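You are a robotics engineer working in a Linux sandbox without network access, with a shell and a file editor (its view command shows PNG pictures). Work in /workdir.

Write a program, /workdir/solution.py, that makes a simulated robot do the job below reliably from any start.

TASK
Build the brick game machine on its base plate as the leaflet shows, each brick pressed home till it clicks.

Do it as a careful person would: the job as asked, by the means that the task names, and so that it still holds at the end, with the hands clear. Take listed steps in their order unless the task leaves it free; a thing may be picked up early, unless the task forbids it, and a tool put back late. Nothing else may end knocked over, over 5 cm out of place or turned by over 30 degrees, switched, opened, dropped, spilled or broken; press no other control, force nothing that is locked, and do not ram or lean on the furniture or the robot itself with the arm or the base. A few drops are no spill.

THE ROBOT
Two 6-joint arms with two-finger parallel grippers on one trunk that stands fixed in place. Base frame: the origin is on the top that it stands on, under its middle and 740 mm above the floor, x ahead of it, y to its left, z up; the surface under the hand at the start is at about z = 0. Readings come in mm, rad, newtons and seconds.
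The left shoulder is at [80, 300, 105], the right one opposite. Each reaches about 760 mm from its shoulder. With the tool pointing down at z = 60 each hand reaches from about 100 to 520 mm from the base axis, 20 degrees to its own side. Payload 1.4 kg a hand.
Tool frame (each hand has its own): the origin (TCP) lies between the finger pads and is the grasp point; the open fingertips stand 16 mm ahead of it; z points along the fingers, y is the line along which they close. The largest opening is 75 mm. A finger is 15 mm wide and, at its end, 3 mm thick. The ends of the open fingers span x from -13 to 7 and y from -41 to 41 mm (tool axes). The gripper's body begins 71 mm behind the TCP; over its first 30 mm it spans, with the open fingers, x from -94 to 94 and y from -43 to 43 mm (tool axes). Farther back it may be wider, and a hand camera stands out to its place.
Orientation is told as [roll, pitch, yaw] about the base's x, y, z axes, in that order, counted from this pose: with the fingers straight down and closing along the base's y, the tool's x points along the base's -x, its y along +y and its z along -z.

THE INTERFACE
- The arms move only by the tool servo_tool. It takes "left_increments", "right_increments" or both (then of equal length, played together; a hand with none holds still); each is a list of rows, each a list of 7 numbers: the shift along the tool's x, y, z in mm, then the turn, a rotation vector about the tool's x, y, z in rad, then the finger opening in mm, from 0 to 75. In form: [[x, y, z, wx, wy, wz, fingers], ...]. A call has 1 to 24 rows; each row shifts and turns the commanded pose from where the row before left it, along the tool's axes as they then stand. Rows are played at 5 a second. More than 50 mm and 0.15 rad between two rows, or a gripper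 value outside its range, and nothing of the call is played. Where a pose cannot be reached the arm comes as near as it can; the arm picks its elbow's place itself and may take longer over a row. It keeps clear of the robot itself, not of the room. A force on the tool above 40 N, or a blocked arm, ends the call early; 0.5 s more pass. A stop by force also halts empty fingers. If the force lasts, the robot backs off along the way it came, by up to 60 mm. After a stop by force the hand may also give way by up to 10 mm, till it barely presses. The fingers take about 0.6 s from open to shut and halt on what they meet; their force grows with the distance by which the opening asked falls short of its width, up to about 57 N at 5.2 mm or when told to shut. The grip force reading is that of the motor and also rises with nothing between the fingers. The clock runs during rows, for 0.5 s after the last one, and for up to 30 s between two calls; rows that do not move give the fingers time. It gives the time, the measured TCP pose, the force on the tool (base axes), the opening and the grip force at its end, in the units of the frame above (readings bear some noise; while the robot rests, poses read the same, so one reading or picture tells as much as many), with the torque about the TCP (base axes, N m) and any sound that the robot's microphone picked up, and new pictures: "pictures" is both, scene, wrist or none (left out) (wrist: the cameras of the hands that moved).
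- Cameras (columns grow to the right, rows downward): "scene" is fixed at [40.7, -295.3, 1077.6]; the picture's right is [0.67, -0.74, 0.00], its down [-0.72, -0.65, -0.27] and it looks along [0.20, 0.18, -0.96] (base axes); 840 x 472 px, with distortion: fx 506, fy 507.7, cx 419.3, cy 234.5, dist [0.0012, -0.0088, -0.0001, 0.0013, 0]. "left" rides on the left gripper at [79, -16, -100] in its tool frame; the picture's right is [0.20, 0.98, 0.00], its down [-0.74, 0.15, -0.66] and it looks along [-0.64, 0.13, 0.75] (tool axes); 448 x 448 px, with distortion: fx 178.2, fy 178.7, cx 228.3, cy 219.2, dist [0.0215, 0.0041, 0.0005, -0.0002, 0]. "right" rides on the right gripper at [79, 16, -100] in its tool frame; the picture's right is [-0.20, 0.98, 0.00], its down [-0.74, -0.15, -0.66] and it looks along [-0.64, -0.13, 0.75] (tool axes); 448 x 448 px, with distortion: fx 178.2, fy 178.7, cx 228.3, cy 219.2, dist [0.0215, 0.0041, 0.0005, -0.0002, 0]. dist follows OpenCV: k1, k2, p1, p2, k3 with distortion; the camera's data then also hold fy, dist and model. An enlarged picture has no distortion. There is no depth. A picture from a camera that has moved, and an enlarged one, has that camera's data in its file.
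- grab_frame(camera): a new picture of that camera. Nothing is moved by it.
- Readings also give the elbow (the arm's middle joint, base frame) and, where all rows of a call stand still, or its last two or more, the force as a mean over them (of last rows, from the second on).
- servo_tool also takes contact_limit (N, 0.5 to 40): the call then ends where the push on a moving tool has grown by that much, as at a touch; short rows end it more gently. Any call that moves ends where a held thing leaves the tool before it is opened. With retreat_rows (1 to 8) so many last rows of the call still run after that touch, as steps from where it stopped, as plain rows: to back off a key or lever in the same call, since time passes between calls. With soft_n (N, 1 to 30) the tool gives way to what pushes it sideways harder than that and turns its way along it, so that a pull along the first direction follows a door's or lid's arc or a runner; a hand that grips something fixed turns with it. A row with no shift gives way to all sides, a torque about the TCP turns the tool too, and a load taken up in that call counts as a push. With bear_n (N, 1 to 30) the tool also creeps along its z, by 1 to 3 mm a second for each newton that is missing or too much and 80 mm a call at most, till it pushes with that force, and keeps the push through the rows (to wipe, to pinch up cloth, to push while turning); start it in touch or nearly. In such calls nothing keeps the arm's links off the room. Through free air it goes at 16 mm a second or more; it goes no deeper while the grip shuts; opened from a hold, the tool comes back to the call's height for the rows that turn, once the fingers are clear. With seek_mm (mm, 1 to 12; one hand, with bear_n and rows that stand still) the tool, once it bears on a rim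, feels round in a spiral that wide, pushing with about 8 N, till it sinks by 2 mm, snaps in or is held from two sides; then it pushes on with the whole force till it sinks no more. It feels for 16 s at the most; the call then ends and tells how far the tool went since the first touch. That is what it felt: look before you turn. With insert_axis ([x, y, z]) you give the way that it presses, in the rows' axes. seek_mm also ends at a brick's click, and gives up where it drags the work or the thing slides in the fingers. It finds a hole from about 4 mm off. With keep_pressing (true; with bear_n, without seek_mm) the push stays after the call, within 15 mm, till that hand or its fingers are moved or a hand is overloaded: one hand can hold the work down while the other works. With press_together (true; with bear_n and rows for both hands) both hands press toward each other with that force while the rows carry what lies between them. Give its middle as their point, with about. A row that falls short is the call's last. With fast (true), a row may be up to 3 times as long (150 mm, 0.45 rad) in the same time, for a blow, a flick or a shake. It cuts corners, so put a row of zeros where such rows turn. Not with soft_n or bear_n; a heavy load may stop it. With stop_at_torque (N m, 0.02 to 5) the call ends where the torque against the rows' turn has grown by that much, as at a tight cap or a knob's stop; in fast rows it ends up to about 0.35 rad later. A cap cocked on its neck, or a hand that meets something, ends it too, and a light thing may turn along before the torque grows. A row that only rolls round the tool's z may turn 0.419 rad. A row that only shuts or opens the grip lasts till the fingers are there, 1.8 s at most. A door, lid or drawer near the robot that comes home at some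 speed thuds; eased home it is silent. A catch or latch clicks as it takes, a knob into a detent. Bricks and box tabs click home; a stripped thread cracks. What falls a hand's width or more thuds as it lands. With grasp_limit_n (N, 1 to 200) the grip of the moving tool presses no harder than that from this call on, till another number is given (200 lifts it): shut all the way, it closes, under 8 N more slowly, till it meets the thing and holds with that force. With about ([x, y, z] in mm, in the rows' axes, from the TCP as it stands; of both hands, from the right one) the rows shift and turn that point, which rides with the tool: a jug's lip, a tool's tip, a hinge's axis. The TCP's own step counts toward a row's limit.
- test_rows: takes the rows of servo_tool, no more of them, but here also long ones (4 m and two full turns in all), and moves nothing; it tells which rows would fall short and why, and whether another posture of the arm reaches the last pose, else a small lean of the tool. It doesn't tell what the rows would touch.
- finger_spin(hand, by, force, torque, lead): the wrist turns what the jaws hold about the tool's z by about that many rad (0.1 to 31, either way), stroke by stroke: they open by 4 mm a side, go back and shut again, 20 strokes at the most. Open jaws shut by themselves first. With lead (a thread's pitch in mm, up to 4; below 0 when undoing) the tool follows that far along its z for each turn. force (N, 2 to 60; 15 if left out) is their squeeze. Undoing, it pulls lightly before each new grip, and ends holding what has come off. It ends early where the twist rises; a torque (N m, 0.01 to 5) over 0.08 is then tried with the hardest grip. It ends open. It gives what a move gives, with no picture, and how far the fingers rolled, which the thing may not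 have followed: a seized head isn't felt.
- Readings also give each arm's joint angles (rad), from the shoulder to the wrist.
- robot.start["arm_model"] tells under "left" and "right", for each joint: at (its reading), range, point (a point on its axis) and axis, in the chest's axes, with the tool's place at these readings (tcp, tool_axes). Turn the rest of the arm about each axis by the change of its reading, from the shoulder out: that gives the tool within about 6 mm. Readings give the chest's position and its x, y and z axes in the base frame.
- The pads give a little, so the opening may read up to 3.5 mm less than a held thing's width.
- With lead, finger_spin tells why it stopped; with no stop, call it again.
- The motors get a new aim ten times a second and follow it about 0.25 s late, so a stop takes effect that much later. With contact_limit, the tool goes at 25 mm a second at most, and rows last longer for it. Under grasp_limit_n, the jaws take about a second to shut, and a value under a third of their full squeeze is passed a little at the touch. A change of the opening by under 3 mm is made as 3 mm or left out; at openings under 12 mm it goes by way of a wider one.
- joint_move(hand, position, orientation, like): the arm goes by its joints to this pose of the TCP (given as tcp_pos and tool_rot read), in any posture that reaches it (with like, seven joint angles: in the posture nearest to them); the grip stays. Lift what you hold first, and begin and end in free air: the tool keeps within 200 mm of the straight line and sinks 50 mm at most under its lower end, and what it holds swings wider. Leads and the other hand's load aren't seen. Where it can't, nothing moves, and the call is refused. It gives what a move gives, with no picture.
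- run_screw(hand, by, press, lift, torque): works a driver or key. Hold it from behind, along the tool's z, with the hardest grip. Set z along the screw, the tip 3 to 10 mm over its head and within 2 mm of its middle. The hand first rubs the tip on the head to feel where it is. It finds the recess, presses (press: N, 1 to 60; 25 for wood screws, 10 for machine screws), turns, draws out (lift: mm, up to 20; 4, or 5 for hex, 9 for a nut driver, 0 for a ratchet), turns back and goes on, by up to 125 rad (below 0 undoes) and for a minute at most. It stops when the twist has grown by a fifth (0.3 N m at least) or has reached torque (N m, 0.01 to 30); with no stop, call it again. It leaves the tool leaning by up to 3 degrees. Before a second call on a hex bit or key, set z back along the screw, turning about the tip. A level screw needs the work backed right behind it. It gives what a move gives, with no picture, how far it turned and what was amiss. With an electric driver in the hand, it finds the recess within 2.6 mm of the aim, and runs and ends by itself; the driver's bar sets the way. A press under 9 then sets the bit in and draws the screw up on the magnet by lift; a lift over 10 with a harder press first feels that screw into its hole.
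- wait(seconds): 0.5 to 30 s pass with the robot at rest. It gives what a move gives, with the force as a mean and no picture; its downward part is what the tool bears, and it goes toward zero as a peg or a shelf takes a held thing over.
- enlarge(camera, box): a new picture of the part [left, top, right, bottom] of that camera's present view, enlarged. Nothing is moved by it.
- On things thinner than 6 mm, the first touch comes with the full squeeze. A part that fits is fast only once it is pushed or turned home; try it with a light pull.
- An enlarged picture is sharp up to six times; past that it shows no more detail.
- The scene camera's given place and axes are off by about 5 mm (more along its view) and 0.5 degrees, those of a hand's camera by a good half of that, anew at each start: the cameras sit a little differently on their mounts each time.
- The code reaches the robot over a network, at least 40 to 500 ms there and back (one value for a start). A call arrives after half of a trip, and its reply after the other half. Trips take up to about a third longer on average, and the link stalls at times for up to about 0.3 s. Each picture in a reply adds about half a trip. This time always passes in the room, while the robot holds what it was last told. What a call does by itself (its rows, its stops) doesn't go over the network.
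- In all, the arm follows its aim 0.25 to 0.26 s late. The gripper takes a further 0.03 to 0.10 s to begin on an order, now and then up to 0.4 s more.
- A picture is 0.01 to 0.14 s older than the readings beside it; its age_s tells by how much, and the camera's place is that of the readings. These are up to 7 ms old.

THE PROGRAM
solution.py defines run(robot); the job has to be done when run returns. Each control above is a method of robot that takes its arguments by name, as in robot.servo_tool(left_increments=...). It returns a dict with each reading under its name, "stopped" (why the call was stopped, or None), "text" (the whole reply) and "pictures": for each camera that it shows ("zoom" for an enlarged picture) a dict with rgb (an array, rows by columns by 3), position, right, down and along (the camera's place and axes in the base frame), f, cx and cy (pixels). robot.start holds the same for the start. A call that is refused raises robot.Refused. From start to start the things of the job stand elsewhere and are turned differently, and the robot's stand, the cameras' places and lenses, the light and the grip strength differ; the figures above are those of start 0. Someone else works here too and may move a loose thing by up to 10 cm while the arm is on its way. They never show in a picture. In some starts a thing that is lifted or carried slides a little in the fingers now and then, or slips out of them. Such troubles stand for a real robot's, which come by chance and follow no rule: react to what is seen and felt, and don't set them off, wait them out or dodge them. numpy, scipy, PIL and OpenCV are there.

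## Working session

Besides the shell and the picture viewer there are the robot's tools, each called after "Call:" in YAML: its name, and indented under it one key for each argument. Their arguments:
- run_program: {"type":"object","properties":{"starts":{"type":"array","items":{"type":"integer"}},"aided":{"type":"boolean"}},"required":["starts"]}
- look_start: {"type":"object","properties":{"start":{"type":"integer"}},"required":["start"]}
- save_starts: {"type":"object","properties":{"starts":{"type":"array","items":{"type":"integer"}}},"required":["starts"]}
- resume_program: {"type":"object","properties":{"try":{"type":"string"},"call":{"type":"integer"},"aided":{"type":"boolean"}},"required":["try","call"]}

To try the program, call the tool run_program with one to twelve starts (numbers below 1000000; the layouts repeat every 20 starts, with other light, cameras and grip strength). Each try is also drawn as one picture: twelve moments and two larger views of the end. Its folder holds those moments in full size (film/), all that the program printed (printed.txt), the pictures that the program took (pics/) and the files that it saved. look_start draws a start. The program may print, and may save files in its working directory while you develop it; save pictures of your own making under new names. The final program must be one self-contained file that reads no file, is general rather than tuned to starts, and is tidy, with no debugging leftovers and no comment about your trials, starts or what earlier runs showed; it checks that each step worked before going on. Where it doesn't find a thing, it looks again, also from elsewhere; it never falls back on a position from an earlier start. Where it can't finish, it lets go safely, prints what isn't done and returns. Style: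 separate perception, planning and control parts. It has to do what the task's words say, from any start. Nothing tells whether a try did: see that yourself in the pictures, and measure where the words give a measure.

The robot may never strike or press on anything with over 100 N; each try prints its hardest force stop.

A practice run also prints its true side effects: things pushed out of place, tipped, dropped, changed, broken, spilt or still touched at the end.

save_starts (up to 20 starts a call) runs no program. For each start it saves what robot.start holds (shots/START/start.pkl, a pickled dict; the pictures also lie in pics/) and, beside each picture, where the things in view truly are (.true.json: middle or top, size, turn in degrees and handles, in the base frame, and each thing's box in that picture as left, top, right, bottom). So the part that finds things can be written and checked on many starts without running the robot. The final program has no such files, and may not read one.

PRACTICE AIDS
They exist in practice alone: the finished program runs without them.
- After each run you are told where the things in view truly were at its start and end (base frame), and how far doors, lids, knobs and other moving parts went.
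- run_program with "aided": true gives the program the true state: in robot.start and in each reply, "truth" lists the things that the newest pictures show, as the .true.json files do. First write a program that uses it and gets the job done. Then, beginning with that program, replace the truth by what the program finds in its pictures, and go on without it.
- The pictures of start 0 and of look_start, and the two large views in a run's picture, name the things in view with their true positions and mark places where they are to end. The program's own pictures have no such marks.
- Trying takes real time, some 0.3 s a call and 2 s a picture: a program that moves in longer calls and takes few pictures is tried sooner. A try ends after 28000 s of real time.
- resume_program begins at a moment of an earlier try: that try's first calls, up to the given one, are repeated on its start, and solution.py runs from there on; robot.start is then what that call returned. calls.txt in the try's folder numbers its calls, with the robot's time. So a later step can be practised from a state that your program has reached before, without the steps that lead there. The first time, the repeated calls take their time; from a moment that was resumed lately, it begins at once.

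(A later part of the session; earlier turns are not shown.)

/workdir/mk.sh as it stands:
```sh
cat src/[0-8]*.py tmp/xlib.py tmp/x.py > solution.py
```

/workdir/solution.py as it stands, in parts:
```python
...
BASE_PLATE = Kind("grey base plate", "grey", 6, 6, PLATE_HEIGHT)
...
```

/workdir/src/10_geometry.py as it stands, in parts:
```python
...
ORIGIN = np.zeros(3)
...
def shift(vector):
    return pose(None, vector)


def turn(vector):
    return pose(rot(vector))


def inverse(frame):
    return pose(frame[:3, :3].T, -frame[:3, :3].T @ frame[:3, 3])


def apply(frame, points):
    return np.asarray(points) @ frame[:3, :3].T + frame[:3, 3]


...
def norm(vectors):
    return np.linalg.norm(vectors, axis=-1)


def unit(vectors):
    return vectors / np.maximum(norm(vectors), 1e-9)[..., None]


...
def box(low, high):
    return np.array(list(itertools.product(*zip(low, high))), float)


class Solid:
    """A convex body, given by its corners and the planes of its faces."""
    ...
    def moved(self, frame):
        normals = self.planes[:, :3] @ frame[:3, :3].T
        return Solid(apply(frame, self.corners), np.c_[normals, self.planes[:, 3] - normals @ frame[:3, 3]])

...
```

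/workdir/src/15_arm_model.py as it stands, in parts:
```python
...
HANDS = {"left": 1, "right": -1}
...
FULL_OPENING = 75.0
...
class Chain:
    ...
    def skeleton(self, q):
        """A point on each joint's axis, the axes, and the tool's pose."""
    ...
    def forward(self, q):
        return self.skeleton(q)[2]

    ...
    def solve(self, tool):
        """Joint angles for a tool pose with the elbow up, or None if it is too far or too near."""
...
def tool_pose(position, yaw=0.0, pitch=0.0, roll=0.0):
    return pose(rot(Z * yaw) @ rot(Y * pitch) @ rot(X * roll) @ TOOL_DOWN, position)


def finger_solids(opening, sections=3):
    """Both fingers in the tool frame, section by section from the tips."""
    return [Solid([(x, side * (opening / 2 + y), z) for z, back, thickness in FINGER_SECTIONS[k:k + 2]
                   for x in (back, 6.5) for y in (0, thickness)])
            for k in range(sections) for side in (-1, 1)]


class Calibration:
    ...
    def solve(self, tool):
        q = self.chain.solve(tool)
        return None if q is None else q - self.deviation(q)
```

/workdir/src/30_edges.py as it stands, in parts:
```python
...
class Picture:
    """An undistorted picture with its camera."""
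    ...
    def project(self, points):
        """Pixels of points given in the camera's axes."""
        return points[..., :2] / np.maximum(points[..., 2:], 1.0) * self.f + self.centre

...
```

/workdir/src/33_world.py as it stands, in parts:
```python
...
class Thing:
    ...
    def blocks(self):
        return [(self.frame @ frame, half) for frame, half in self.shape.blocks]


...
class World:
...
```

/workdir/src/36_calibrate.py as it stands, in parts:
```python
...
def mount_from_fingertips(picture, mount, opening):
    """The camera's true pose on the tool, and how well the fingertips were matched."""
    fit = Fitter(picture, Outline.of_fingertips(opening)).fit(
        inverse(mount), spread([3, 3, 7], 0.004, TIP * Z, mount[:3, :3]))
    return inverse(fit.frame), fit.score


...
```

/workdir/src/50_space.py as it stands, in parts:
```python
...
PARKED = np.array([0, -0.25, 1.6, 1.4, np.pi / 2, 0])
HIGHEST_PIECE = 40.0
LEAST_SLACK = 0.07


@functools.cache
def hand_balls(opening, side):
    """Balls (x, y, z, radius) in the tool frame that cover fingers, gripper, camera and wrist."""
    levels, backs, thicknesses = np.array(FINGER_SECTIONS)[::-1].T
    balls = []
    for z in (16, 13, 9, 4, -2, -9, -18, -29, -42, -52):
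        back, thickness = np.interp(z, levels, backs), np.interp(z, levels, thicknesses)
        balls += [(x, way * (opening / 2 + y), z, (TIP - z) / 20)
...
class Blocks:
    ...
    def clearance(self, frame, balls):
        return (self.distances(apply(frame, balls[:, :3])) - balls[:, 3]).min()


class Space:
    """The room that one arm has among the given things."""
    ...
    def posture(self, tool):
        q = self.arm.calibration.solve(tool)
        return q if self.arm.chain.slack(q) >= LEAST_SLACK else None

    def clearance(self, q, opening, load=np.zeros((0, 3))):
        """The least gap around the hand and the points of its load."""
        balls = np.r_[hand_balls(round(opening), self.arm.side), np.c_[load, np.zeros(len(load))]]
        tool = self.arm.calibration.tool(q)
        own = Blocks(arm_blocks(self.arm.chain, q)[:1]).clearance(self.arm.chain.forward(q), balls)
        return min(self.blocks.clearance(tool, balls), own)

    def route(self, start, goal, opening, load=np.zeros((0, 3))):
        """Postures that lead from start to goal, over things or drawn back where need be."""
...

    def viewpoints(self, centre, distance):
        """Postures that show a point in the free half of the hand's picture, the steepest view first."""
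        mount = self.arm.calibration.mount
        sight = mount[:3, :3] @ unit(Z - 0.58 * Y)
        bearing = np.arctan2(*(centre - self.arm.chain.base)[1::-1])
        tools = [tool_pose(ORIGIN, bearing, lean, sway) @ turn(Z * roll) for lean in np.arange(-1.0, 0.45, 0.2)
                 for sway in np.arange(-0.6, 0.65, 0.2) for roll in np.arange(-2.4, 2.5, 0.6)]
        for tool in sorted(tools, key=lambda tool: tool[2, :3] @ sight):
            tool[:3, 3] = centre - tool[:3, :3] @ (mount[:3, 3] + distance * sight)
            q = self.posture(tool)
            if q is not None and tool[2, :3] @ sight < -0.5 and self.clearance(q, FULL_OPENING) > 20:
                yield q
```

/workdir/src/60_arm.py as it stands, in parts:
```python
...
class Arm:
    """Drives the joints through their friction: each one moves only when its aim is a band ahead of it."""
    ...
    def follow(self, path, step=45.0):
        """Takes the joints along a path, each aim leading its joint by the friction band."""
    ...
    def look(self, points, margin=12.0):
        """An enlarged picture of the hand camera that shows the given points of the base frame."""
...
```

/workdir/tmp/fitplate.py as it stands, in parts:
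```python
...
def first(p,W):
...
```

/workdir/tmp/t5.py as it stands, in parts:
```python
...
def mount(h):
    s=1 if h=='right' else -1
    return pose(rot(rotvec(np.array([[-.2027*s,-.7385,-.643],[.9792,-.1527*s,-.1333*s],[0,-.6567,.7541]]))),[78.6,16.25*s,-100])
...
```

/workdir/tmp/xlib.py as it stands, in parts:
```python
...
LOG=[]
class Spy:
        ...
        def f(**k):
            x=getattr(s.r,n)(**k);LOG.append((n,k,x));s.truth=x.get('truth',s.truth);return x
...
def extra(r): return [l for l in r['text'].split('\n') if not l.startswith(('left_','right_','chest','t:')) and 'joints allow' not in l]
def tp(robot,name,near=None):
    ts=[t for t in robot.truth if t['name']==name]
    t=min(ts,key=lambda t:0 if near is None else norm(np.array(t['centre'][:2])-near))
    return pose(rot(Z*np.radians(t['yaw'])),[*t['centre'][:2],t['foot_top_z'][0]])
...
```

```bash
cd /workdir && cat tmp/dev.py tmp/xlib.py tmp/x.py tmp/truth.py tmp/t11.py; python3 tmp/truth.py | head -70
```

```text
import glob,sys,pickle,time
for _f in sorted(glob.glob('/workdir/src/[0-8]*.py')): exec(compile(open(_f).read(),_f,'exec'))
np.set_printoptions(precision=2,suppress=True,linewidth=200)
def draw(pic,items,k=2,im=None):
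    if im is None: im=cv2.resize(pic.rgb[...,::-1],None,fx=k,fy=k,interpolation=cv2.INTER_CUBIC)
    for o,T,scr,c in items:
        for u in pic.project(apply(T,o.points[o.visible(T,scr)])):
            cv2.circle(im,tuple(int(x) for x in np.clip(((u+.5)*k-.5)*16,-1e5,1e5)),10,c,-1,cv2.LINE_AA,4)
    return im
def sheet(ims,cols,path='/workdir/tmp/a.png'):
    ims=list(ims)
    while len(ims)%cols: ims.append(ims[0]*0)
    cv2.imwrite(path,np.vstack([np.hstack(ims[i:i+cols]) for i in range(0,len(ims),cols)]))

import pickle,time
np.set_printoptions(precision=2,suppress=True,linewidth=200)
LOG=[]
class Spy:
    def __init__(s,r): s.r=r;s.start=r.start;s.Refused=r.Refused;s.truth=r.start.get('truth')
    def __getattr__(s,n):
        def f(**k):
            x=getattr(s.r,n)(**k);LOG.append((n,k,x));s.truth=x.get('truth',s.truth);return x
        return f
def extra(r): return [l for l in r['text'].split('\n') if not l.startswith(('left_','right_','chest','t:')) and 'joints allow' not in l]
def tp(robot,name,near=None):
    ts=[t for t in robot.truth if t['name']==name]
    t=min(ts,key=lambda t:0 if near is None else norm(np.array(t['centre'][:2])-near))
    return pose(rot(Z*np.radians(t['yaw'])),[*t['centre'][:2],t['foot_top_z'][0]])
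def go(a,T,step=45.):
    q=a.calibration.solve(T);assert a.chain.slack(q)>.03,(q,T);a.follow([q],step)
def line(a,T,step=20.):
    A=a.tool;d=twist_between(A,T);n=int(norm(d[:3])/10)+1
    a.follow([a.calibration.solve(twisted(A,d*(i+1)/n)) for i in range(n)],step)
def exact(a,T,n=3):
    q=a.calibration.solve(T)
    for i in range(n):
        a.settle(q);a.droop=a.droop+.5*(a.q-q)
def calib(robot,a,W):
    p=a.look(apply(a.tool,np.concatenate([s.corners for s in finger_solids(75,1)])),20)
    m0=a.calibration.mount;a.calibration.mount,sc=mount_from_fingertips(p,m0,a.opening);print('mount',sc,twist_between(m0,a.calibration.mount))
    S=[];b=W[:3,3]-a.chain.base;b=np.arctan2(b[1],b[0])
    for yaw,pitch,roll in ((0,0,0),(1.2,0,0),(1.2,-.3,.3),(0,-.5,0),(-1.2,-.3,-.3),(-1.2,0,0)):
        T=tool_pose(ORIGIN,b+yaw,pitch,roll);T[:3,3]=W[:3,3]-T[:3,:3]@[20,0,100]
        if a.chain.slack(a.calibration.solve(T))<.05: continue
        go(a,T);p=a.look(apply(W,BASE_PLATE.extremes),25)
        f=Fitter(p,Outline.of_kind(BASE_PLATE),a.screens()).fit(inverse(p.frame)@W,spread([8,8,4],.04));S.append(Sighting(a.calibration,a.q,a.push,f.frame))
    m1=a.calibration.mount
    W2=calibrate_from_sightings(S,W);print('offsets',a.calibration.offsets*1e3,twist_between(W,W2),a.calibration.mount[:3,3]-m1[:3,3]);return W2
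def run(robot):
    try: main(Spy(robot))
    finally: pickle.dump(LOG,open('log.pkl','wb'))
class Ex:
    def __init__(s,robot,a,W): s.robot=robot;s.a=a;s.W=W;s.parts=LEAFLET[:1];s.O=Outline.of_parts(s.parts);s.T0=robot.truth
    def pick(s,K,name,G,near=None,dyaw=0):
        a=s.a;s.robot.truth=s.T0;B=tp(s.robot,name,near)@turn(Z*dyaw);s.K=K;s.G=G;s.H=inverse(G);a.fingers=75
        n=min(K.symmetry,4);B=max([B@turn(Z*2*np.pi*i/n) for i in range(n)],key=lambda B:min(a.chain.slack(a.calibration.solve(B@shift(z*Z)@G)) for z in (0,45)))
        go(a,B@shift(70*Z)@G);line(a,B@shift(40*Z)@G);p=a.look(apply(B,K.extremes),20)
        f=Fitter(p,Outline.of_kind(K),a.screens()).fit(inverse(p.frame)@B,spread([6,6,2],[.02,.02,.05]));B=p.frame@f.frame
        line(a,B@shift(20*Z)@G);s.aim(B,0,1.);print('##',K.name,'%.2f'%f.score,'grasp err',twist_between(B@G,a.tool))
        a.grip(0);print('open',a.opening,a.reply[a.hand+'_grasp_force']);line(a,B@shift(70*Z)@G)
    def see(s,tag):
        a=s.a;K=s.K
        p=a.look(np.r_[apply(a.tool@s.H,K.extremes),apply(s.W,BASE_PLATE.extremes)],5)
        f=Fitter(p,Outline.of_kind(K),a.screens()).fit(inverse(a.calibration.mount)@s.H,spread(2,.04));s.H=a.calibration.mount@f.frame
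        g=Fitter(p,s.O,a.screens()+[Solid(K.extremes).moved(f.frame)]).fit(inverse(p.frame)@s.W,spread(2,.01));s.W=p.frame@g.frame
        print('   ',tag,'%.2f %.2f'%(f.score,g.score),'rel',(twist_between(g.frame@s.P,f.frame)*[1,1,1,57,57,57]).round(1),'hand',(twist_between(inverse(s.G),s.H)*[1,1,1,57,57,57]).round(1),'W',s.W[:3,3].round(1))
    def aim(s,T,h,tol):
        a=s.a;q=a.calibration.solve(T@inverse(s.H));J=a.chain.jacobian(q,s.H[:3,3]);q[1]+=h/J[2,1]
        for i in range(3):
            a.settle(q);e=a.q-q;a.droop=a.droop+.6*e
            if abs(e[[0,2]]).max()<.004 and abs(e[1])<(.01 if h else .003):break
        m=np.array([0,0,0,1,1,1]);es=[]
        for i in range(8):
            C=a.tool@s.H;e=np.r_[T[:3,3]-C[:3,3],rotvec(T[:3,:3]@C[:3,:3].T)];J=a.chain.jacobian(a.q+np.eye(6)[1]*e[2]/J[2,1]/2,s.H[:3,3])
            r=e-J[:,1]*e[2]/J[2,1];es.append(round(float(norm(r[:2])+abs(r[5])*20),1))
            if es[-1]<tol:break
            d=np.linalg.solve(J[np.ix_([0,1,2,5],[1,3,4,5])],e[[0,1,2,5]]);q=a.q.copy();q[3:]+=d[1:]
            a.settle(q,m);a.droop=a.droop+.4*(a.q-q)*m
        print('aim',es)
    def drop(s,T,over,F):
        a=s.a;s.q0=a.q.copy();s.J=a.chain.jacobian(a.q,s.H[:3,3]);s.d=(T[2,3]-over-(a.tool@s.H)[2,3])/s.J[2,1];s.press(F)
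    def press(s,F,n=4):
        a=s.a;a.play(list(np.linspace(a.aim,s.q0-a.droop+np.eye(6)[1]*(s.d+.025)-s.J[2]*F/a.STIFFNESS,n+1)[1:]))
    def place(s,P,off,Fs=(0,6,12,18,24,30,35)):
        a=s.a;s.P=P
        go(a,s.W@P@shift(35*Z)@s.G);line(a,s.W@P@shift(18*Z)@s.G);s.see('high')
        s.aim(s.W@P@shift([*off,4]),7,3);s.see('hover');T=s.W@P@shift([*off,4]);s.aim(T,7,.6);s.drop(T,1,0);s.see('touch')
        for F in Fs[1:]:
            s.press(F);s.see(f"F{F} {a.reply[a.hand+'_contact_force']} {extra(a.reply)}")
            if extra(a.reply):break
        a.play([a.q-a.droop]);a.grip(min(75,a.opening+10));s.see('open');line(a,shift(40*Z)@a.tool)
        s.parts=s.parts+[Part(s.K,P)];s.O=Outline.of_parts(s.parts)
def grasp(z,yaw=np.pi/2,pitch=0): return shift([0,0,z])@tool_pose(ORIGIN,yaw,pitch)@shift([0,0,-TIP])
def main(robot):
    a=Arm(robot,'right');W=tp(robot,'grey base plate')
    go(a,shift(W[:3,3]+[-15,0,45])@tool_pose(ORIGIN,0,-.15));q=a.q.copy();a.settle(q);a.droop=a.q-q;print('droop',a.droop*1e3)
    O=Outline.of_kind(BASE_PLATE);p=a.look(apply(W,BASE_PLATE.extremes),10)
    F=Fitter(p,O,a.screens()).fit(inverse(p.frame)@W,spread([8,8,6],.04));print(F.score);F=F.frame;W=p.frame@F
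    st=dict(F=F,q=a.q.copy())
    def m(j):
        p=a.look(apply(W,BASE_PLATE.extremes),0);f=Fitter(p,O,a.screens()).fit(inverse(p.frame)@W,spread(1.5,.01),1)
        C0,C1=W@inverse(st['F'])@inverse(a.calibration.mount),W@inverse(f.frame)@inverse(a.calibration.mount)
        d=apply(C1,30*Z)-apply(C0,30*Z);J=a.chain.jacobian(a.q,30*Z)[:3,j];e=(a.q-st['q'])[j]
        st.update(F=f.frame,q=a.q.copy());return '%.1f(%.1f)'%(d@unit(J),e*norm(J))+('' if norm(d-d@unit(J)*unit(J))<.25 else '!%.1f'%norm(d-d@unit(J)*unit(J)))
    for j in (3,4):
        for s in (1,-1):
            o=[]
            for A in (14,18,22,26,30,34,30,26,22):
                c=a.q-a.droop;a.play([c+np.eye(6)[j]*s*A*1e-3,c]);o.append(f'{A}:'+m(j))
            print('pulse',j+1,s,*o)
        for s in (1,-1):
            o=[];c=a.q-a.droop
            for A in range(14,36,2):
                a.play([c+np.eye(6)[j]*s*A*1e-3]);o.append(f'{A}:'+m(j))
            print('ramp',j+1,s,*o)
    for s in (1,-1):
        o=[]
        for A in (6,8,10,12,14,16):
            c=a.q-a.droop;a.play([c+np.eye(6)[0]*s*A*1e-3,c]);o.append(f'{A}:'+m(0))
        print('pulse',1,s,*o)
    for s in (-1,1):
        o=[]
        for A in (26,32,38,44,50,44):
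            c=a.q-a.droop;a.play([c+np.eye(6)[1]*s*A*1e-3,c]);o.append(f'{A}:'+m(1))
        print('pulse',2,s,*o)
    LOG.clear()
import json,glob,numpy as np
def truth(s):
    seen={}
    for f in glob.glob(f'/workdir/shots/{s%20}/pics/*.true.json'):
        d=json.load(open(f)); d=d if isinstance(d,list) else d['things']
        for t in d: seen[(t['name'],tuple(t['centre']))]=t
    return list(seen.values())
SHORT={'purple two-by-four brick':'P24','purple one-by-two brick':'P12','purple one-by-four brick':'P14','grey base plate':'BASE','black two-by-two brick':'K22','teal two-by-four sloped brick':'SLO','black two-by-four building plate':'KPL','teal two-by-four brick':'T24','red round brick':'RED','white one-by-two building plate':'WHI','yellow two-by-four brick':'Y24','purple two-by-four building plate':'PPL','beige project board':'BRD'}
if __name__=='__main__':
    for s in range(20):
        print(s,' '.join(f"{SHORT[t['name']]}({t['centre'][0]:.0f},{t['centre'][1]:.0f}{',t%d'%t['tilt'] if t['tilt'] else ''})" for t in truth(s)))
exec(open('/workdir/tmp/dev.py').read())
st=pickle.load(open('shots/18/start.pkl','rb'))
class R: start=st
arms=[Arm(R,h) for h in HANDS];a=arms[0];sp=Space(a,arms,World(),[]);p=Picture(a.lens)
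q0=a.q
for x,y in ((420,90),(170,90),(170,290),(170,500),(420,500),(420,290)):
  for D in (270,):
    t=time.time();c=np.array([x,y,10.]);q=next(sp.viewpoints(c,D),None)
    if q is None: print(x,y,D,None);continue
    C=a.chain.forward(q)@a.calibration.mount;p.frame=C;t1=time.time()
    r=sp.route(q0,q,75);q0=q
    print(x,y,D,q,C[:3,3].round(),np.degrees(np.arccos(unit(C[:3,3]-c)[2])).round(),p.project(apply(inverse(C),c+box([-140,-120,0],[140,120,0])[::2])).round().tolist(),len(r),round(t1-t,2),round(time.time()-t1,2))
print(a.chain.forward(PARKED)[:3,3])
0 BASE(312,-235) P24(379,136) P24(501,166) K22(336,-119) P24(506,18) P12(89,-455) P24(486,-87) P24(216,164,t25) P14(229,-538) SLO(368,-458) KPL(387,-106) RED(211,17,t90) WHI(156,-57) T24(371,-546) P14(261,-129) Y24(474,-476)
1 BASE(390,-184) P24(539,45,t12) P24(334,195) K22(385,-41) P24(253,147) P12(273,-602) P12(299,-346) P24(492,-73) P24(392,82) P14(102,-477) SLO(369,-556) KPL(357,-430) WHI(162,82) T24(385,-291) P14(222,-141,t15) Y24(433,-489)
2 BASE(340,-116) P24(438,128) P24(443,301,t11) K22(330,-11) P24(264,306) P12(303,-430) P12(173,-194) P24(457,-51) P24(334,63) SLO(457,-388) KPL(396,-223) RED(100,133) WHI(270,-219) T24(340,-363) P14(262,21) Y24(317,-500)
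3 BASE(350,-5) P24(339,236) P24(227,385,t17) K22(289,382) P24(408,120) P12(263,-259) P12(191,2) P24(462,34) P24(536,321) P14(252,-371) SLO(478,-283) KPL(399,-180) RED(268,81) WHI(228,269,t21) T24(396,-124) P14(188,148)
4 BASE(381,-220) P24(344,196,t23) P24(508,108) K22(340,131) P24(457,201,t11) P12(94,-429) P12(135,-310) P24(489,-247) P24(363,-84) P14(151,-543) SLO(418,-545) KPL(383,-462) RED(113,-54) WHI(154,-9) T24(359,-343) Y24(347,-557)
5 BASE(318,129) P24(338,477) P24(346,247) K22(490,382,t19) P24(335,378) P12(90,-126) P12(98,-48) P24(454,214) P24(239,484) P14(241,-182) SLO(343,-267) KPL(336,-65) RED(140,156) T24(312,-177) P14(187,130) Y24(401,-161)
6 BASE(271,-157) P24(481,171,t17) P24(341,217) K22(292,-36) P24(392,293,t22) P12(137,-86) P24(403,-129) P24(272,98) SLO(286,-373) KPL(345,-301) RED(161,-235,t90) WHI(196,225) T24(271,-271) P14(81,146) Y24(370,-373) PPL(375,122)
7 BASE(383,57) P24(446,385) P24(336,501,t19) K22(375,184) P24(482,464) P12(258,-248) P12(132,6) P24(474,280) P24(351,297) P14(111,-152) SLO(445,-173) KPL(378,-66) RED(227,112) WHI(245,34) T24(314,-65) P14(233,160)
8 BASE(319,-134) P24(472,128) P24(321,280) K22(324,108) P24(388,52) P12(177,-350) P12(250,-280) P24(443,-38) P24(213,286,t18) SLO(314,-345) KPL(380,-431) RED(211,-101) WHI(187,-256) T24(321,-266) P14(216,213,t15) Y24(471,-402)
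9 BASE(362,-28) P24(371,323) P24(473,171) K22(367,101) P24(523,305) P12(243,-346) P12(191,-85) P24(513,-108) P24(326,210) P14(207,-430,t12) SLO(410,-349) KPL(406,-166) RED(135,144) WHI(138,-135) T24(318,-173) P14(179,106)
10 BASE(349,-151) P24(539,191,t11) P24(314,91) K22(269,275) P24(503,275) P12(215,-193,t23) P24(446,-5) P24(407,293,t13) P14(211,-354,t12) SLO(312,-401) KPL(443,-359) RED(197,86) WHI(102,147) T24(365,-52) P14(145,44) Y24(375,-398)
11 BASE(330,-62) P24(445,290,t14) P24(371,275) K22(399,34) P24(520,167) P12(288,-460) P12(199,-23,t90) P24(481,71) P24(427,190) P14(96,-459) SLO(313,-387) KPL(335,-201) RED(187,-228) WHI(218,132,t24) T24(488,-348) P14(230,214)
12 BASE(336,-84) P24(383,24) P24(371,117) K22(385,-165) P24(459,239) P12(243,-485) P12(232,-82) P24(458,-121) P24(322,104) P14(146,-349) SLO(396,-444) KPL(472,-405) RED(144,189) WHI(237,-131) T24(321,-266) P14(124,78)
13 BASE(399,40) P24(330,429) P24(394,280) K22(325,324) P24(247,432) P12(215,-273,t22) P12(205,-91,t90) P24(485,227) P24(489,410) P14(235,-338) SLO(320,-214) KPL(432,-225) RED(309,197) WHI(200,160) T24(321,-116) P14(279,153)
14 BASE(382,-222) P24(320,88) P24(382,-112) K22(395,35) P24(473,82) P12(192,-554) P12(218,-268,t90) P24(484,-18) P24(326,-7) P14(99,-515) SLO(447,-551) KPL(479,-465) RED(258,-155) WHI(150,-291) T24(395,-313) P14(205,-24,t90)
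15 BASE(349,38) P24(529,269,t15) P24(385,379) K22(372,125) P24(383,282) P12(288,-392) P12(156,140) P24(460,-23) P24(398,186) P14(228,-357) SLO(317,-291) KPL(360,-176) RED(141,232) WHI(187,0) T24(370,-258) P14(217,193,t14)
16 BASE(265,-69) P24(398,352,t22) P24(277,342,t13) K22(274,-167) P24(465,215) P12(211,-308) P12(161,-268,t18) P24(409,101) P24(272,154) P14(154,-437,t90) SLO(434,-305) KPL(286,-331) RED(147,53,t90) WHI(165,-5,t21) T24(371,-404) P14(131,103)
17 BASE(371,-239) P24(338,85) P24(451,192,t13) K22(314,-114) P24(516,83) P12(309,-589) P12(277,-394) P24(498,-55) P24(260,212,t9) P14(119,-494) SLO(459,-472) KPL(336,-373) RED(209,122,t90) WHI(191,-91) T24(404,-59) P14(209,34,t12)
18 BASE(272,-10) P24(268,194) P24(423,291) K22(348,171) P24(341,287) P12(250,-364) P12(61,-126) P24(431,169) P24(313,376,t14) P14(184,-303) SLO(312,-354) KPL(435,-291) T24(277,-189) P14(189,137) Y24(356,-200) BRD(325,-29)
19 BASE(366,6) P24(426,350) P24(238,382,t1) K22(313,110) P24(500,312) P12(302,-390) P12(240,25) P24(508,31) P24(322,204) P14(209,-234) SLO(319,-286) KPL(466,-260) RED(114,186) WHI(170,-126) T24(363,-165) P14(239,129)
```

View /workdir/start0/pics/000_scene.png

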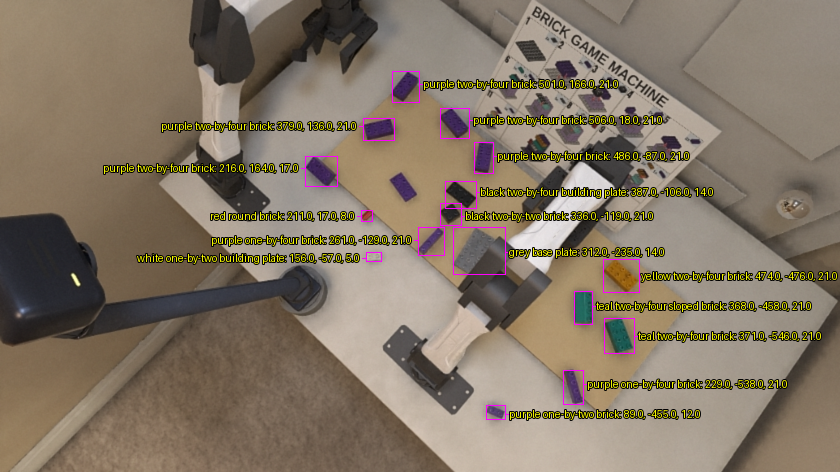

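```bash
cd /workdir && ls runs | tr '\n' ' '; python3 - <<'E'
import glob,collections
from PIL import Image
print(collections.Counter((f.split('_')[-1],Image.open(f).size) for f in glob.glob('runs/*/pics/*.png')))
exec(open('/workdir/tmp/dev.py').read())
for s in (0,1,2,3,18):
    st=pickle.load(open(f'shots/{s}/start.pkl','rb'))
    class R: start=st
    arms=[Arm(R,h) for h in HANDS]
    print(s,[a.chain.base for a in arms],st['chest position'],arms[0].lens['f'],arms[0].lens['cx'],arms[0].lens['cy'],arms[0].calibration.mount[:3,3],arms[0].calibration.mount[:3,2])
c=arms[0].chain;print(c.limits.T,c.shoulder,c.upper_arm,c.forearm,c.wrist,c.crook,c.tool)
import json
print(json.load(open(glob.glob('shots/0/pics/*scene.true.json')[0])).__repr__()[:1500])
E
```

```text
002_start1 003_start13 004_start13 005_start13 006_start16 006_start18 007_start18 008_start19 009_start19 010_start18 011_start18 012_start18 013_start18 014_start18 015_start2 015_start8 016_start8 017_start2 018_start8 019_start2 020_start8 021_start2 022_start16 022_start18 Counter({('zoom.png', (448, 448)): 578, ('scene.png', (840, 472)): 28, ('right.png', (448, 448)): 26, ('left.png', (448, 448)): 17, ('zoom.png', (840, 475)): 14})
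0 [array([ 60., 300., 105.]), array([  60., -300.,  105.])] [0.1, -0.1, 104.8] 178.2 228.3 219.2 [ 77.39 -16.34 -99.66] [-0.64  0.13  0.75]
1 [array([ 60., 300., 105.]), array([  60., -300.,  105.])] [0.0, 0.1, 105.0] 178.2 228.3 219.2 [ 77.85 -16.24 -99.59] [-0.64  0.14  0.75]
2 [array([ 60., 300., 105.]), array([  60., -300.,  105.])] [0.2, -0.2, 105.1] 178.2 228.3 219.2 [ 77.47 -16.22 -99.45] [-0.64  0.13  0.75]
3 [array([ 60., 300., 105.]), array([  60., -300.,  105.])] [0.0, -0.1, 105.0] 178.2 228.3 219.2 [ 77.92 -16.19 -99.38] [-0.64  0.13  0.76]
18 [array([ 60., 300., 105.]), array([  60., -300.,  105.])] [0.1, -0.2, 105.1] 178.2 228.3 219.2 [ 77.83 -16.3  -99.72] [-0.64  0.13  0.75]
[[-2.58 -1.54  0.03 -1.54  0.03 -2.06]
 [ 3.02  2.06  3.05  1.54  3.11  2.06]] 20.00224987345174 264.065995538994 252.2311836391369 74.02285918369581 -0.24021738030879192 [ 43.99  -0.08 166.33]
{'time_s': 0.0, 'things': [{'name': 'grey base plate', 'centre': [312.0, -235.0, 14.0], 'size': [96.0, 96.0, 11.0], 'yaw': -80.0, 'tilt': 0, 'foot_top_z': [9.0, 20.0], 'box': [453, 227, 505, 274]}, {'name': 'purple two-by-four brick', 'centre': [379.0, 136.0, 21.0], 'size': [64.0, 32.0, 23.0], 'yaw': 146.0, 'tilt': 0, 'foot_top_z': [9.0, 32.0], 'box': [363, 118, 394, 140]}, {'name': 'purple two-by-four brick', 'centre': [501.0, 166.0, 21.0], 'size': [64.0, 32.0, 23.0], 'yaw': -173.0, 'tilt': 0, 'foot_top_z': [9.0, 32.0], 'box': [392, 71, 419, 102]}, {'name': 'black two-by-two brick', 'centre': [336.0, -119.0, 21.0], 'size': [32.0, 32.0, 23.0], 'yaw': 75.0, 'tilt': 0, 'foot_top_z': [9.0, 32.0], 'box': [440, 203, 461, 225]}, {'name': 'purple two-by-four brick', 'centre': [506.0, 18.0, 21.0], 'size': [64.0, 32.0, 23.0], 'yaw': 79.0, 'tilt': 0, 'foot_top_z': [9.0, 32.0], 'box': [440, 108, 469, 138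]}, {'name': 'purple one-by-two brick', 'centre': [89.0, -455.0, 12.0], 'size': [32.0, 16.0, 23.0], 'yaw': 110.0, 'tilt': 0, 'foot_top_z': [0.0, 23.0], 'box': [486, 405, 505, 419]}, {'name': 'purple two-by-four brick', 'centre': [486.0, -87.0, 21.0], 'size': [64.0, 32.0, 23.0], 'yaw': -148.0, 'tilt': 0, 'foot_top_z': [9.0, 32.0], 'box': [474, 142, 493, 173]}, {'name': 'purple two-by-four brick', 'centre': [216.0, 164.0, 17.0], 'size': [64.0, 32.0, 23.0], 'yaw': -91.0, 'tilt': 25, 'foot_top_z': [0.0, 34.0], 'box': [305, 156, 337, 186]}, {'name': 'purple one-by-four brick', 'centre': [229.
```

View /workdir/start0/pics/000_right.png

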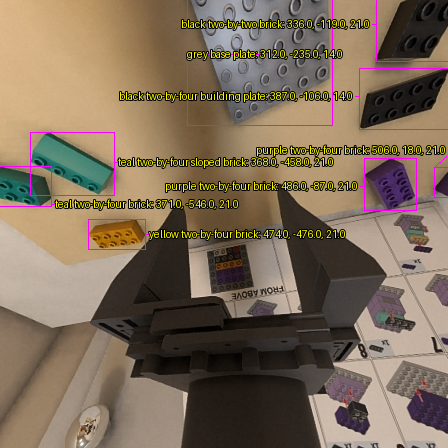

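```bash
cd /workdir && python3 - <<'E'
import re
s=open('src/50_space.py').read()
i=s.index('    def viewpoints')
s=s[:i]+'''    def viewpoints(self, centre, distance):
        """Postures that show a point in the free half of the hand's picture, the steepest view first."""
        mount = self.arm.calibration.mount
        bearing = np.arctan2(*(centre - self.arm.chain.base)[1::-1])
        tools = [tool_pose(ORIGIN, bearing, lean, sway) @ turn(Z * roll) for lean in np.arange(-1.0, 0.45, 0.2)
                 for sway in np.arange(-0.6, 0.65, 0.2) for roll in np.arange(-2.4, 2.5, 0.6)]
        for aside in (0, 0.55, -0.55):
            sight = mount[:3, :3] @ unit(np.array([aside, -0.52, 1]))
            for tool in sorted(tools, key=lambda tool: tool[2, :3] @ sight):
                tool[:3, 3] = centre - tool[:3, :3] @ (mount[:3, 3] + distance * sight)
                q = self.posture(tool) if tool[2, :3] @ sight < -0.5 else None
                if q is not None and self.clearance(q, FULL_OPENING) > 20:
                    yield q
'''
open('src/50_space.py','w').write(s)
E
cat > tmp/t11.py <<'E'
exec(open('/workdir/tmp/dev.py').read())
st=pickle.load(open('shots/18/start.pkl','rb'))
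class R: start=st
arms=[Arm(R,h) for h in HANDS];a=arms[0];sp=Space(a,arms,World(),[]);p=Picture(a.lens)
q0=a.q
for x,y in ((480,105),(310,105),(130,105),(150,310),(310,310),(480,310),(480,515),(310,515),(130,515)):
  for D in (320,270,220):
    t=time.time();c=np.array([x,y,10.]);q=next(sp.viewpoints(c,D),None)
    if q is None: print(x,y,D,None,round(time.time()-t,2));continue
    C=a.chain.forward(q)@a.calibration.mount;p.frame=C;t1=time.time()
    r=sp.route(q0,q,75);q0=q
    print(x,y,D,q,C[:3,3].round(),np.degrees(np.arccos(unit(C[:3,3]-c)[2])).round(),p.project(apply(inverse(C),c+box([-125,-135,0],[125,135,0])[::2])).round().astype(int).tolist(),len(r),round(t1-t,2),round(time.time()-t1,2))
    break
print(a.chain.forward(PARKED)[:3,3])
E
python3 tmp/t11.py
```

```text
480 105 320 [0.07 0.16 1.47 1.2  1.24 1.44] [390. 140. 321.] 17.0 [[337, -6], [301, 214], [155, 31], [173, 201]] 1 0.02 0.01
310 105 320 [ 0.02 -0.41  1.98  1.35  1.17  1.76] [275. 162. 327.] 12.0 [[344, 61], [269, 228], [178, -6], [139, 182]] 1 0.02 0.01
130 105 320 [ 0.47 -0.63  1.97  1.35  1.45  1.71] [158. 109. 332.] 5.0 [[510, -62], [412, 219], [240, 31], [249, 210]] 1 0.09 0.01
150 310 320 None 0.19
150 310 270 [-0.89 -0.51  2.05  1.45  1.15  0.41] [156. 283. 280.] 6.0 [[658, -174], [410, 235], [227, -15], [237, 207]] 1 0.08 0.02
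310 310 320 [-0.51 -0.69  2.02  1.44  1.39  1.37] [220. 238. 311.] 21.0 [[376, 73], [250, 225], [197, -47], [152, 155]] 1 0.03 0.01
480 310 320 [ 0.58  0.12  1.62  1.29  2.12 -1.74] [400. 244. 318.] 19.0 [[205, 236], [104, 85], [324, 162], [250, -3]] 1 0.03 0.02
480 515 320 [ 0.05  0.28  1.43  1.27  2.11 -1.84] [437. 421. 319.] 19.0 [[160, 218], [129, 32], [300, 202], [296, 30]] 1 0.02 0.01
310 515 320 [ 0.1  -0.1   1.85  1.42  2.13 -1.49] [291. 414. 316.] 19.0 [[139, 200], [151, 7], [284, 218], [315, 51]] 1 0.03 0.01
130 515 320 [-2.25 -1.08  2.22  1.28  0.79  0.51] [164. 328. 269.] 36.0 [[460, 223], [281, 194], [560, -209], [251, 67]] 3 0.14 0.32
[291.64 299.92 234.12]
```

```bash
cd /workdir && cat > tmp/t11.py <<'E'
exec(open('/workdir/tmp/dev.py').read())
st=pickle.load(open('shots/18/start.pkl','rb'))
class R: start=st
arms=[Arm(R,h) for h in HANDS]
for a in arms:
  sp=Space(a,arms,World(),[]);t=time.time()
  cells=table_cells(a.side);shots=sp.cover(cells);q0=a.q
  print(len(cells),time.time()-t)
  for q,c in shots:
    C=a.chain.forward(q)@a.calibration.mount;r=sp.route(q0,q,75);q0=q
    print(q,C[:3,3].round(),c,len(r))
E
python3 - <<'E'
s=open('src/50_space.py').read()
s=s.replace('''LEAST_SLACK = 0.07
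''','''LEAST_SLACK = 0.07
SURVEY_BOXES = [(left, 0, left + 216, 216) for left in (0, 116, 232)]


def table_cells(side):
    """Places on one half of the table where the robot could reach a piece."""
    cells = np.array([(x, side * y, 10.0) for x in range(50, 560, 20) for y in range(0, 640, 20)])
    feet = (cells[:, 0] < 125) & (np.abs(np.abs(cells[:, 1]) - 300) < 115)
    return cells[~feet & (norm(cells) > 85)]
''')
s+='''
    def cover(self, cells, variant=0):
        """Few postures, each with a box of the hand's picture, that together show the cells from above."""
        arm, lens, random = self.arm, Picture(self.arm.lens), np.random.default_rng(variant)
        room = Solid(box([-58, -58, 0], [58, 58, 140])).moved(shift(arm.chain.base * (X + Y)))
        shots = []
        for q in random.uniform([-1.7, -0.7, 1.0, 1.2, 0.8, -1.9], [1.7, 0.4, 2.1, 1.45, 2.35, 1.9], (1200, 6)):
            camera = arm.calibration.tool(q) @ arm.calibration.mount
            seen, eye = apply(inverse(camera), cells), camera[:3, 3]
            good = (norm(seen) < 450) & (eye[2] > 0.72 * norm(seen)) & ~room.blocks(cells, eye, 0)
            pixels, margin = lens.project(seen), 36 * lens.f / np.maximum(seen[:, 2:], 1)
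            shots += [(q, area, good & ((pixels - margin > area[:2]) & (pixels + margin < area[2:])).all(1))
                      for area in SURVEY_BOXES]
        shown, chosen = np.array([shot[2] for shot in shots]), []
        while shown.sum(1).max() > 3:
            best = shown.sum(1).argmax()
            if self.clearance(shots[best][0], FULL_OPENING) > 20:
                chosen.append(shots[best][:2])
                shown = shown[:, ~shown[best]]
            else:
                shown[best] = False
        return sorted(chosen, key=lambda shot: (shot[0][5] > 0, shot[0][0] * np.sign(shot[0][5])))
'''
open('src/50_space.py','w').write(s)
E
python3 tmp/t11.py
```

```text
781 0.6432955265045166
[ 0.63 -0.3   2.    1.41  2.13 -1.49] [278. 311. 316.] (232, 0, 448, 216) 1
[ 0.13  0.2   1.43  1.32  2.13 -1.68] [405. 396. 345.] (116, 0, 332, 216) 1
[ 0.09 -0.35  1.75  1.4   2.16 -1.66] [247. 423. 396.] (0, 0, 216, 216) 1
[ 0.07 -0.24  2.02  1.43  1.64 -0.91] [179. 382. 241.] (116, 0, 332, 216) 1
[-0.16  0.17  2.01  1.43  2.05 -0.67] [202. 411. 228.] (116, 0, 332, 216) 1
[-0.24 -0.02  1.4   1.43  1.69 -0.72] [225. 418. 317.] (116, 0, 332, 216) 1
[-0.07 -0.23  1.72  1.4   0.98  1.88] [334. 189. 392.] (116, 0, 332, 216) 1
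[0.26 0.33 1.05 1.44 1.5  1.33] [378.  85. 331.] (116, 0, 332, 216) 1
[ 0.35 -0.47  1.98  1.43  1.75  1.29] [169. 145. 254.] (116, 0, 332, 216) 1
[ 1.17 -0.23  2.08  1.44  1.58  0.96] [ 13. 133. 222.] (116, 0, 332, 216) 1
[ 1.24 -0.63  1.73  1.31  1.72  1.33] [  4. 122. 356.] (232, 0, 448, 216) 1
781 0.624763011932373
[ 0.68 -0.08  1.51  1.44  2.07 -1.86] [ 358. -238.  397.] (116, 0, 332, 216) 1
[ 0.36  0.1   1.6   1.43  2.06 -1.89] [ 410. -316.  322.] (232, 0, 448, 216) 1
[ 0.13  0.2   1.43  1.32  2.13 -1.68] [ 405. -397.  347.] (116, 0, 332, 216) 1
[ 0.09 -0.35  1.75  1.4   2.16 -1.66] [ 247. -424.  398.] (232, 0, 448, 216) 1
[-0.04 -0.49  1.9   1.42  1.76 -1.05] [ 149. -413.  300.] (232, 0, 448, 216) 1
[-0.16  0.17  2.01  1.43  2.05 -0.67] [ 202. -412.  230.] (116, 0, 332, 216) 1
[-0.24 -0.02  1.4   1.43  1.69 -0.72] [ 224. -419.  318.] (116, 0, 332, 216) 1
[-0.29  0.11  1.78  1.43  0.98  0.87] [ 307. -245.  291.] (0, 0, 216, 216) 1
[-0.07 -0.23  1.72  1.4   0.98  1.88] [ 334. -188.  393.] (116, 0, 332, 216) 1
[ 0.35 -0.47  1.98  1.43  1.75  1.29] [ 168. -144.  254.] (116, 0, 332, 216) 1
[0.83 0.24 1.15 1.38 2.07 1.83] [295.  61. 308.] (116, 0, 332, 216) 1
[ 1.24 -0.63  1.73  1.31  1.72  1.33] [   2. -122.  356.] (0, 0, 216, 216) 3
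```

```bash
cd /workdir && cat >> src/50_space.py <<'E'

    def diverse_viewpoints(self, centre, count):
        """Views of a point from postures that differ as much as they can."""
        options = []
        for distance in (180, 240, 310, 380):
            if len(options) < 5 * count:
                options += itertools.islice(self.viewpoints(centre, distance), 300)
        options, chosen = np.array(options), options[:1]
        while len(chosen) < min(count, len(options)):
            chosen.append(options[norm((options[:, None] - chosen) * [2, 2, 2, 2, 2, 1]).min(1).argmax()])
        return sorted(chosen, key=lambda q: q[5])
E
cat > tmp/x.py <<'E'
def main(robot):
    arms=[Arm(robot,h) for h in HANDS];w=World();D=dict(start=robot.start,shots=[],truth={})
    def rec(a,tag):
        D['shots'].append((a.hand,tag,a.q.copy(),a.push.copy(),a.opening,LOG[-1][2]['pictures']['zoom']))
        for t in robot.truth: D['truth'][(t['name'],tuple(t['centre']))]=t
    def move(a,q): a.follow(Space(a,arms,w,[]).route(a.q,q,75))
    for t in robot.truth: D['truth'][(t['name'],tuple(t['centre']))]=t
    for a in arms:
        move(a,a.chain.solve(tool_pose([330,a.side*260,110])))
        p=a.look(apply(a.tool,np.concatenate([s.corners for s in finger_solids(75,1)])),20);rec(a,'tips')
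        m0=a.calibration.mount;a.calibration.mount,sc=mount_from_fingertips(p,m0,a.opening);print('mount %.2f'%sc,end=' ')
        move(a,PARKED)
    for a in arms:
        sp=Space(a,arms,w,[])
        for q,area in sp.cover(table_cells(a.side)):
            try: move(a,q)
            except Setback as e: print(e,q,extra(a.reply))
            robot.enlarge(camera=a.hand,box=list(area));rec(a,'survey')
        robot.truth=list(D['truth'].values())[::-1];W=tp(robot,'grey base plate')
        for q in sp.diverse_viewpoints(W[:3,3]+6*Z,6):
            try: move(a,q)
            except Setback as e: print(e,q,extra(a.reply))
            a.look(apply(W,BASE_PLATE.extremes),25);rec(a,'cal')
        if a.side*(W[1,3]+50)>0:
            y=[t for t in robot.truth if 'board' in t['name']];y=y[0]['centre'][1] if y else W[1,3]
            move(a,a.chain.solve(tool_pose([440,y*.8+a.side*60,250],0,-.9)))
            for l in (60,170,280): robot.enlarge(camera=a.hand,box=[l,40,l+130,170]);rec(a,'leaf')
        move(a,PARKED)
    print('t',a.reply['t']);pickle.dump(D,open('survey.pkl','wb'));LOG.clear()
E
sh mk.sh
```

```text
(no output)
```

Call:
run_program:
  starts: [4,16]
  aided: true

```text
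start 4: the program ran to its end; ended at 122 s after 78 calls; force stops 0; side effects: none; picture: runs/023_start4/film.png
truly, at the start (base frame, mm): grey base plate middle [381.0, -220.0, 14.0], turned -79.0 degrees; purple two-by-four brick middle [344.0, 196.0, 17.0], turned -180.0 degrees; purple two-by-four brick middle [508.0, 108.0, 21.0], turned -21.0 degrees; black two-by-two brick middle [340.0, 131.0, 21.0], turned 77.0 degrees; purple two-by-four brick middle [457.0, 201.0, 18.0], turned 73.0 degrees; purple one-by-two brick middle [94.0, -429.0, 12.0], turned 9.0 degrees; purple one-by-two brick middle [135.0, -310.0, 12.0], turned 59.0 degrees; purple two-by-four brick middle [489.0, -247.0, 21.0], turned -84.0 degrees; purple two-by-four brick middle [363.0, -84.0, 21.0], turned 48.0 degrees; purple one-by-four brick middle [151.0, -543.0, 12.0], turned 91.0 degrees; teal two-by-four sloped brick middle [418.0, -545.0, 21.0], turned -175.0 degrees; black two-by-four building plate middle [383.0, -462.0, 14.0], turned 125.0 degrees; red round brick middle [113.0, -54.0, 12.0], turned 41.0 degrees; white one-by-two building plate middle [154.0, -9.0, 5.0], turned -173.0 degrees; teal two-by-four brick middle [359.0, -343.0, 21.0], turned 89.0 degrees; yellow two-by-four brick middle [347.0, -557.0, 21.0], turned -9.0 degrees
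truly, at the end (base frame, mm): grey base plate middle [381.0, -220.0, 14.0], turned -79.0 degrees; purple two-by-four brick middle [344.0, 196.0, 17.0], turned -180.0 degrees; purple two-by-four brick middle [508.0, 108.0, 21.0], turned -21.0 degrees; black two-by-two brick middle [340.0, 131.0, 21.0], turned 77.0 degrees; purple two-by-four brick middle [457.0, 201.0, 18.0], turned 73.0 degrees; purple one-by-two brick middle [94.0, -429.0, 12.0], turned 9.0 degrees; purple one-by-two brick middle [135.0, -310.0, 12.0], turned 59.0 degrees; purple two-by-four brick middle [489.0, -247.0, 21.0], turned -84.0 degrees; purple two-by-four brick middle [363.0, -84.0, 21.0], turned 48.0 degrees; purple one-by-four brick middle [151.0, -543.0, 12.0], turned 91.0 degrees; teal two-by-four sloped brick middle [418.0, -545.0, 21.0], turned -175.0 degrees; black two-by-four building plate middle [383.0, -462.0, 14.0], turned 125.0 degrees; red round brick middle [113.0, -54.0, 12.0], turned 41.0 degrees; white one-by-two building plate middle [154.0, -9.0, 5.0], turned -173.0 degrees; teal two-by-four brick middle [359.0, -343.0, 21.0], turned 89.0 degrees; yellow two-by-four brick middle [347.0, -557.0, 21.0], turned -9.0 degrees
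mount 0.52 mount 0.49 the left arm was stopped: stopped in row 12 (left hand): the arm was blocked; the commanded pose is now the measured one [ 1.47 -0.58  2.03  1.33  1.92 -0.57] ['the left forearm leant on something, up to 26 N', 'stops so far: 1', 'stopped in row 12 (left hand): the arm was blocked; the commanded pose is now the measured one']
the left arm was stopped: stopped in row 13 (left hand): the arm was blocked; the commanded pose is now the measured one [-0.71 -0.44  1.81  1.42  1.1   0.81] ['the left forearm leant on something, up to 35 N', 'stops so far: 2', 'stopped in row 13 (left hand): the arm was blocked; the commanded pose is now the measured one']
t 121.6

start 16: the program ran to its end; ended at 119 s after 81 calls; force stops 0; side effects: none; picture: runs/023_start16/film.png
truly, at the start (base frame, mm): grey base plate middle [265.0, -69.0, 14.0], turned -111.0 degrees; purple two-by-four brick middle [398.0, 352.0, 17.0], turned 9.0 degrees; purple two-by-four brick middle [277.0, 342.0, 19.0], turned 125.0 degrees; black two-by-two brick middle [274.0, -167.0, 21.0], turned -117.0 degrees; purple two-by-four brick middle [465.0, 215.0, 21.0], turned -3.0 degrees; purple one-by-two brick middle [211.0, -308.0, 21.0], turned -97.0 degrees; purple one-by-two brick middle [161.0, -268.0, 17.0], turned 149.0 degrees; purple two-by-four brick middle [409.0, 101.0, 21.0], turned 129.0 degrees; purple two-by-four brick middle [272.0, 154.0, 21.0], turned 92.0 degrees; purple one-by-four brick middle [154.0, -437.0, 8.0], turned 78.0 degrees; teal two-by-four sloped brick middle [434.0, -305.0, 21.0], turned 84.0 degrees; black two-by-four building plate middle [286.0, -331.0, 14.0], turned 91.0 degrees; red round brick middle [147.0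, 53.0, 8.0], turned 88.0 degrees; white one-by-two building plate middle [165.0, -5.0, 11.0], turned 132.0 degrees; teal two-by-four brick middle [371.0, -404.0, 21.0], turned -123.0 degrees; purple one-by-four brick middle [131.0, 103.0, 12.0], turned 3.0 degrees
truly, at the end (base frame, mm): grey base plate middle [265.0, -69.0, 14.0], turned -111.0 degrees; purple two-by-four brick middle [398.0, 352.0, 17.0], turned 9.0 degrees; purple two-by-four brick middle [277.0, 342.0, 19.0], turned 125.0 degrees; black two-by-two brick middle [274.0, -167.0, 21.0], turned -117.0 degrees; purple two-by-four brick middle [465.0, 215.0, 21.0], turned -3.0 degrees; purple one-by-two brick middle [211.0, -308.0, 21.0], turned -97.0 degrees; purple one-by-two brick middle [161.0, -268.0, 17.0], turned 149.0 degrees; purple two-by-four brick middle [409.0, 101.0, 21.0], turned 129.0 degrees; purple two-by-four brick middle [272.0, 154.0, 21.0], turned 92.0 degrees; purple one-by-four brick middle [154.0, -437.0, 8.0], turned 78.0 degrees; teal two-by-four sloped brick middle [434.0, -305.0, 21.0], turned 84.0 degrees; black two-by-four building plate middle [286.0, -331.0, 14.0], turned 91.0 degrees; red round brick middle [147.0, 53.0, 8.0], turned 88.0 degrees; white one-by-two building plate middle [165.0, -5.0, 11.0], turned 132.0 degrees; teal two-by-four brick middle [371.0, -404.0, 21.0], turned -123.0 degrees; purple one-by-four brick middle [131.0, 103.0, 12.0], turned 3.0 degrees
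mount 0.55 mount 0.58 t 119.1
```

```bash
df -h /workdir | tail -1
```

```text
/dev/vda        252G  2.1G   80G   3% /
```

```bash
cd /workdir && ls runs/023_start4 runs/023_start4/film; grep -n -i "block" runs/023_start4/calls.txt | cut -c1-200; python3 - <<'E'
exec(open('/workdir/tmp/dev.py').read())
D=pickle.load(open('runs/023_start4/survey.pkl','rb'))
class R: start=D['start']
a=Arm(R,'left')
for h,tag,q,*_ in D['shots']:
    if h=='left' and tag=='cal': print(q,a.chain.skeleton(q)[0][2:5].round().tolist(),a.chain.forward(q)[:3,3].round())
print(D['start']['pictures']['scene']['position'])
for s in range(20):
    print(s,np.round(pickle.load(open(f'shots/{s}/start.pkl','rb'))['pictures']['scene']['position']),end=' ')
E
```

```text
runs/023_start4:
calls.txt
film
film.png
log.pkl
pics
printed.txt
solution.py
survey.pkl

runs/023_start4/film:
00_0s.png
01_12s.png
02_18s.png
03_30s.png
04_47s.png
05_54s.png
06_69s.png
07_75s.png
08_87s.png
09_103s.png
10_110s.png
11_122s.png
[ 0.87  0.31  1.84  0.26  1.07 -1.92] [[124.0, 224.0, 357.0], [279.0, 43.0, 274.0], [311.0, 5.0, 219.0]] [ 358. -117.  107.]
[ 0.91  0.63  1.08  1.23  1.15 -1.96] [[167.0, 161.0, 318.0], [320.0, -38.0, 345.0], [329.0, -50.0, 273.0]] [ 336. -109.  111.]
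[ 1.16  0.39  1.66  0.13  2.06 -0.56] [[109.0, 190.0, 349.0], [207.0, -34.0, 288.0], [232.0, -90.0, 246.0]] [ 358. -131.  137.]
[0.85 0.48 1.43 0.27 1.04 0.46] [[154.0, 193.0, 339.0], [319.0, 4.0, 314.0], [359.0, -42.0, 272.0]] [ 340. -174.  163.]
[0.94 0.91 0.72 0.93 1.53 0.51] [[195.0, 115.0, 266.0], [342.0, -85.0, 312.0], [366.0, -118.0, 250.0]] [ 378. -182.   91.]
[ 1.    0.45  1.84 -0.13  1.93  1.75] [[133.0, 186.0, 342.0], [254.0, -3.0, 226.0], [288.0, -54.0, 185.0]] [ 382. -167.   96.]
[-413.6 -857.6  368.4]
0 [  41. -295. 1078.] 1 [ 108. -244. 1090.] 2 [ -24.   27. 1106.] 3 [-311. -638.  429.] 4 [-414. -858.  368.] 5 [ -85.  338. 1400.] 6 [  76.   19. 1059.] 7 [ -57.  299. 1379.] 8 [  48.  105. 1063.] 9 [-132. -286. 1413.] 10 [ 102.  119. 1039.] 11 [-226. -272. 1353.] 12 [ 116. -227. 1090.] 13 [-220.  197. 1350.] 14 [-97. -30. 627.] 15 [-345. -652.  411.] 16 [   2.  -11. 1081.] 17 [-177. -433. 1352.] 18 [-623. -818.  614.] 19 [ 132.  -94. 1083.] 
```

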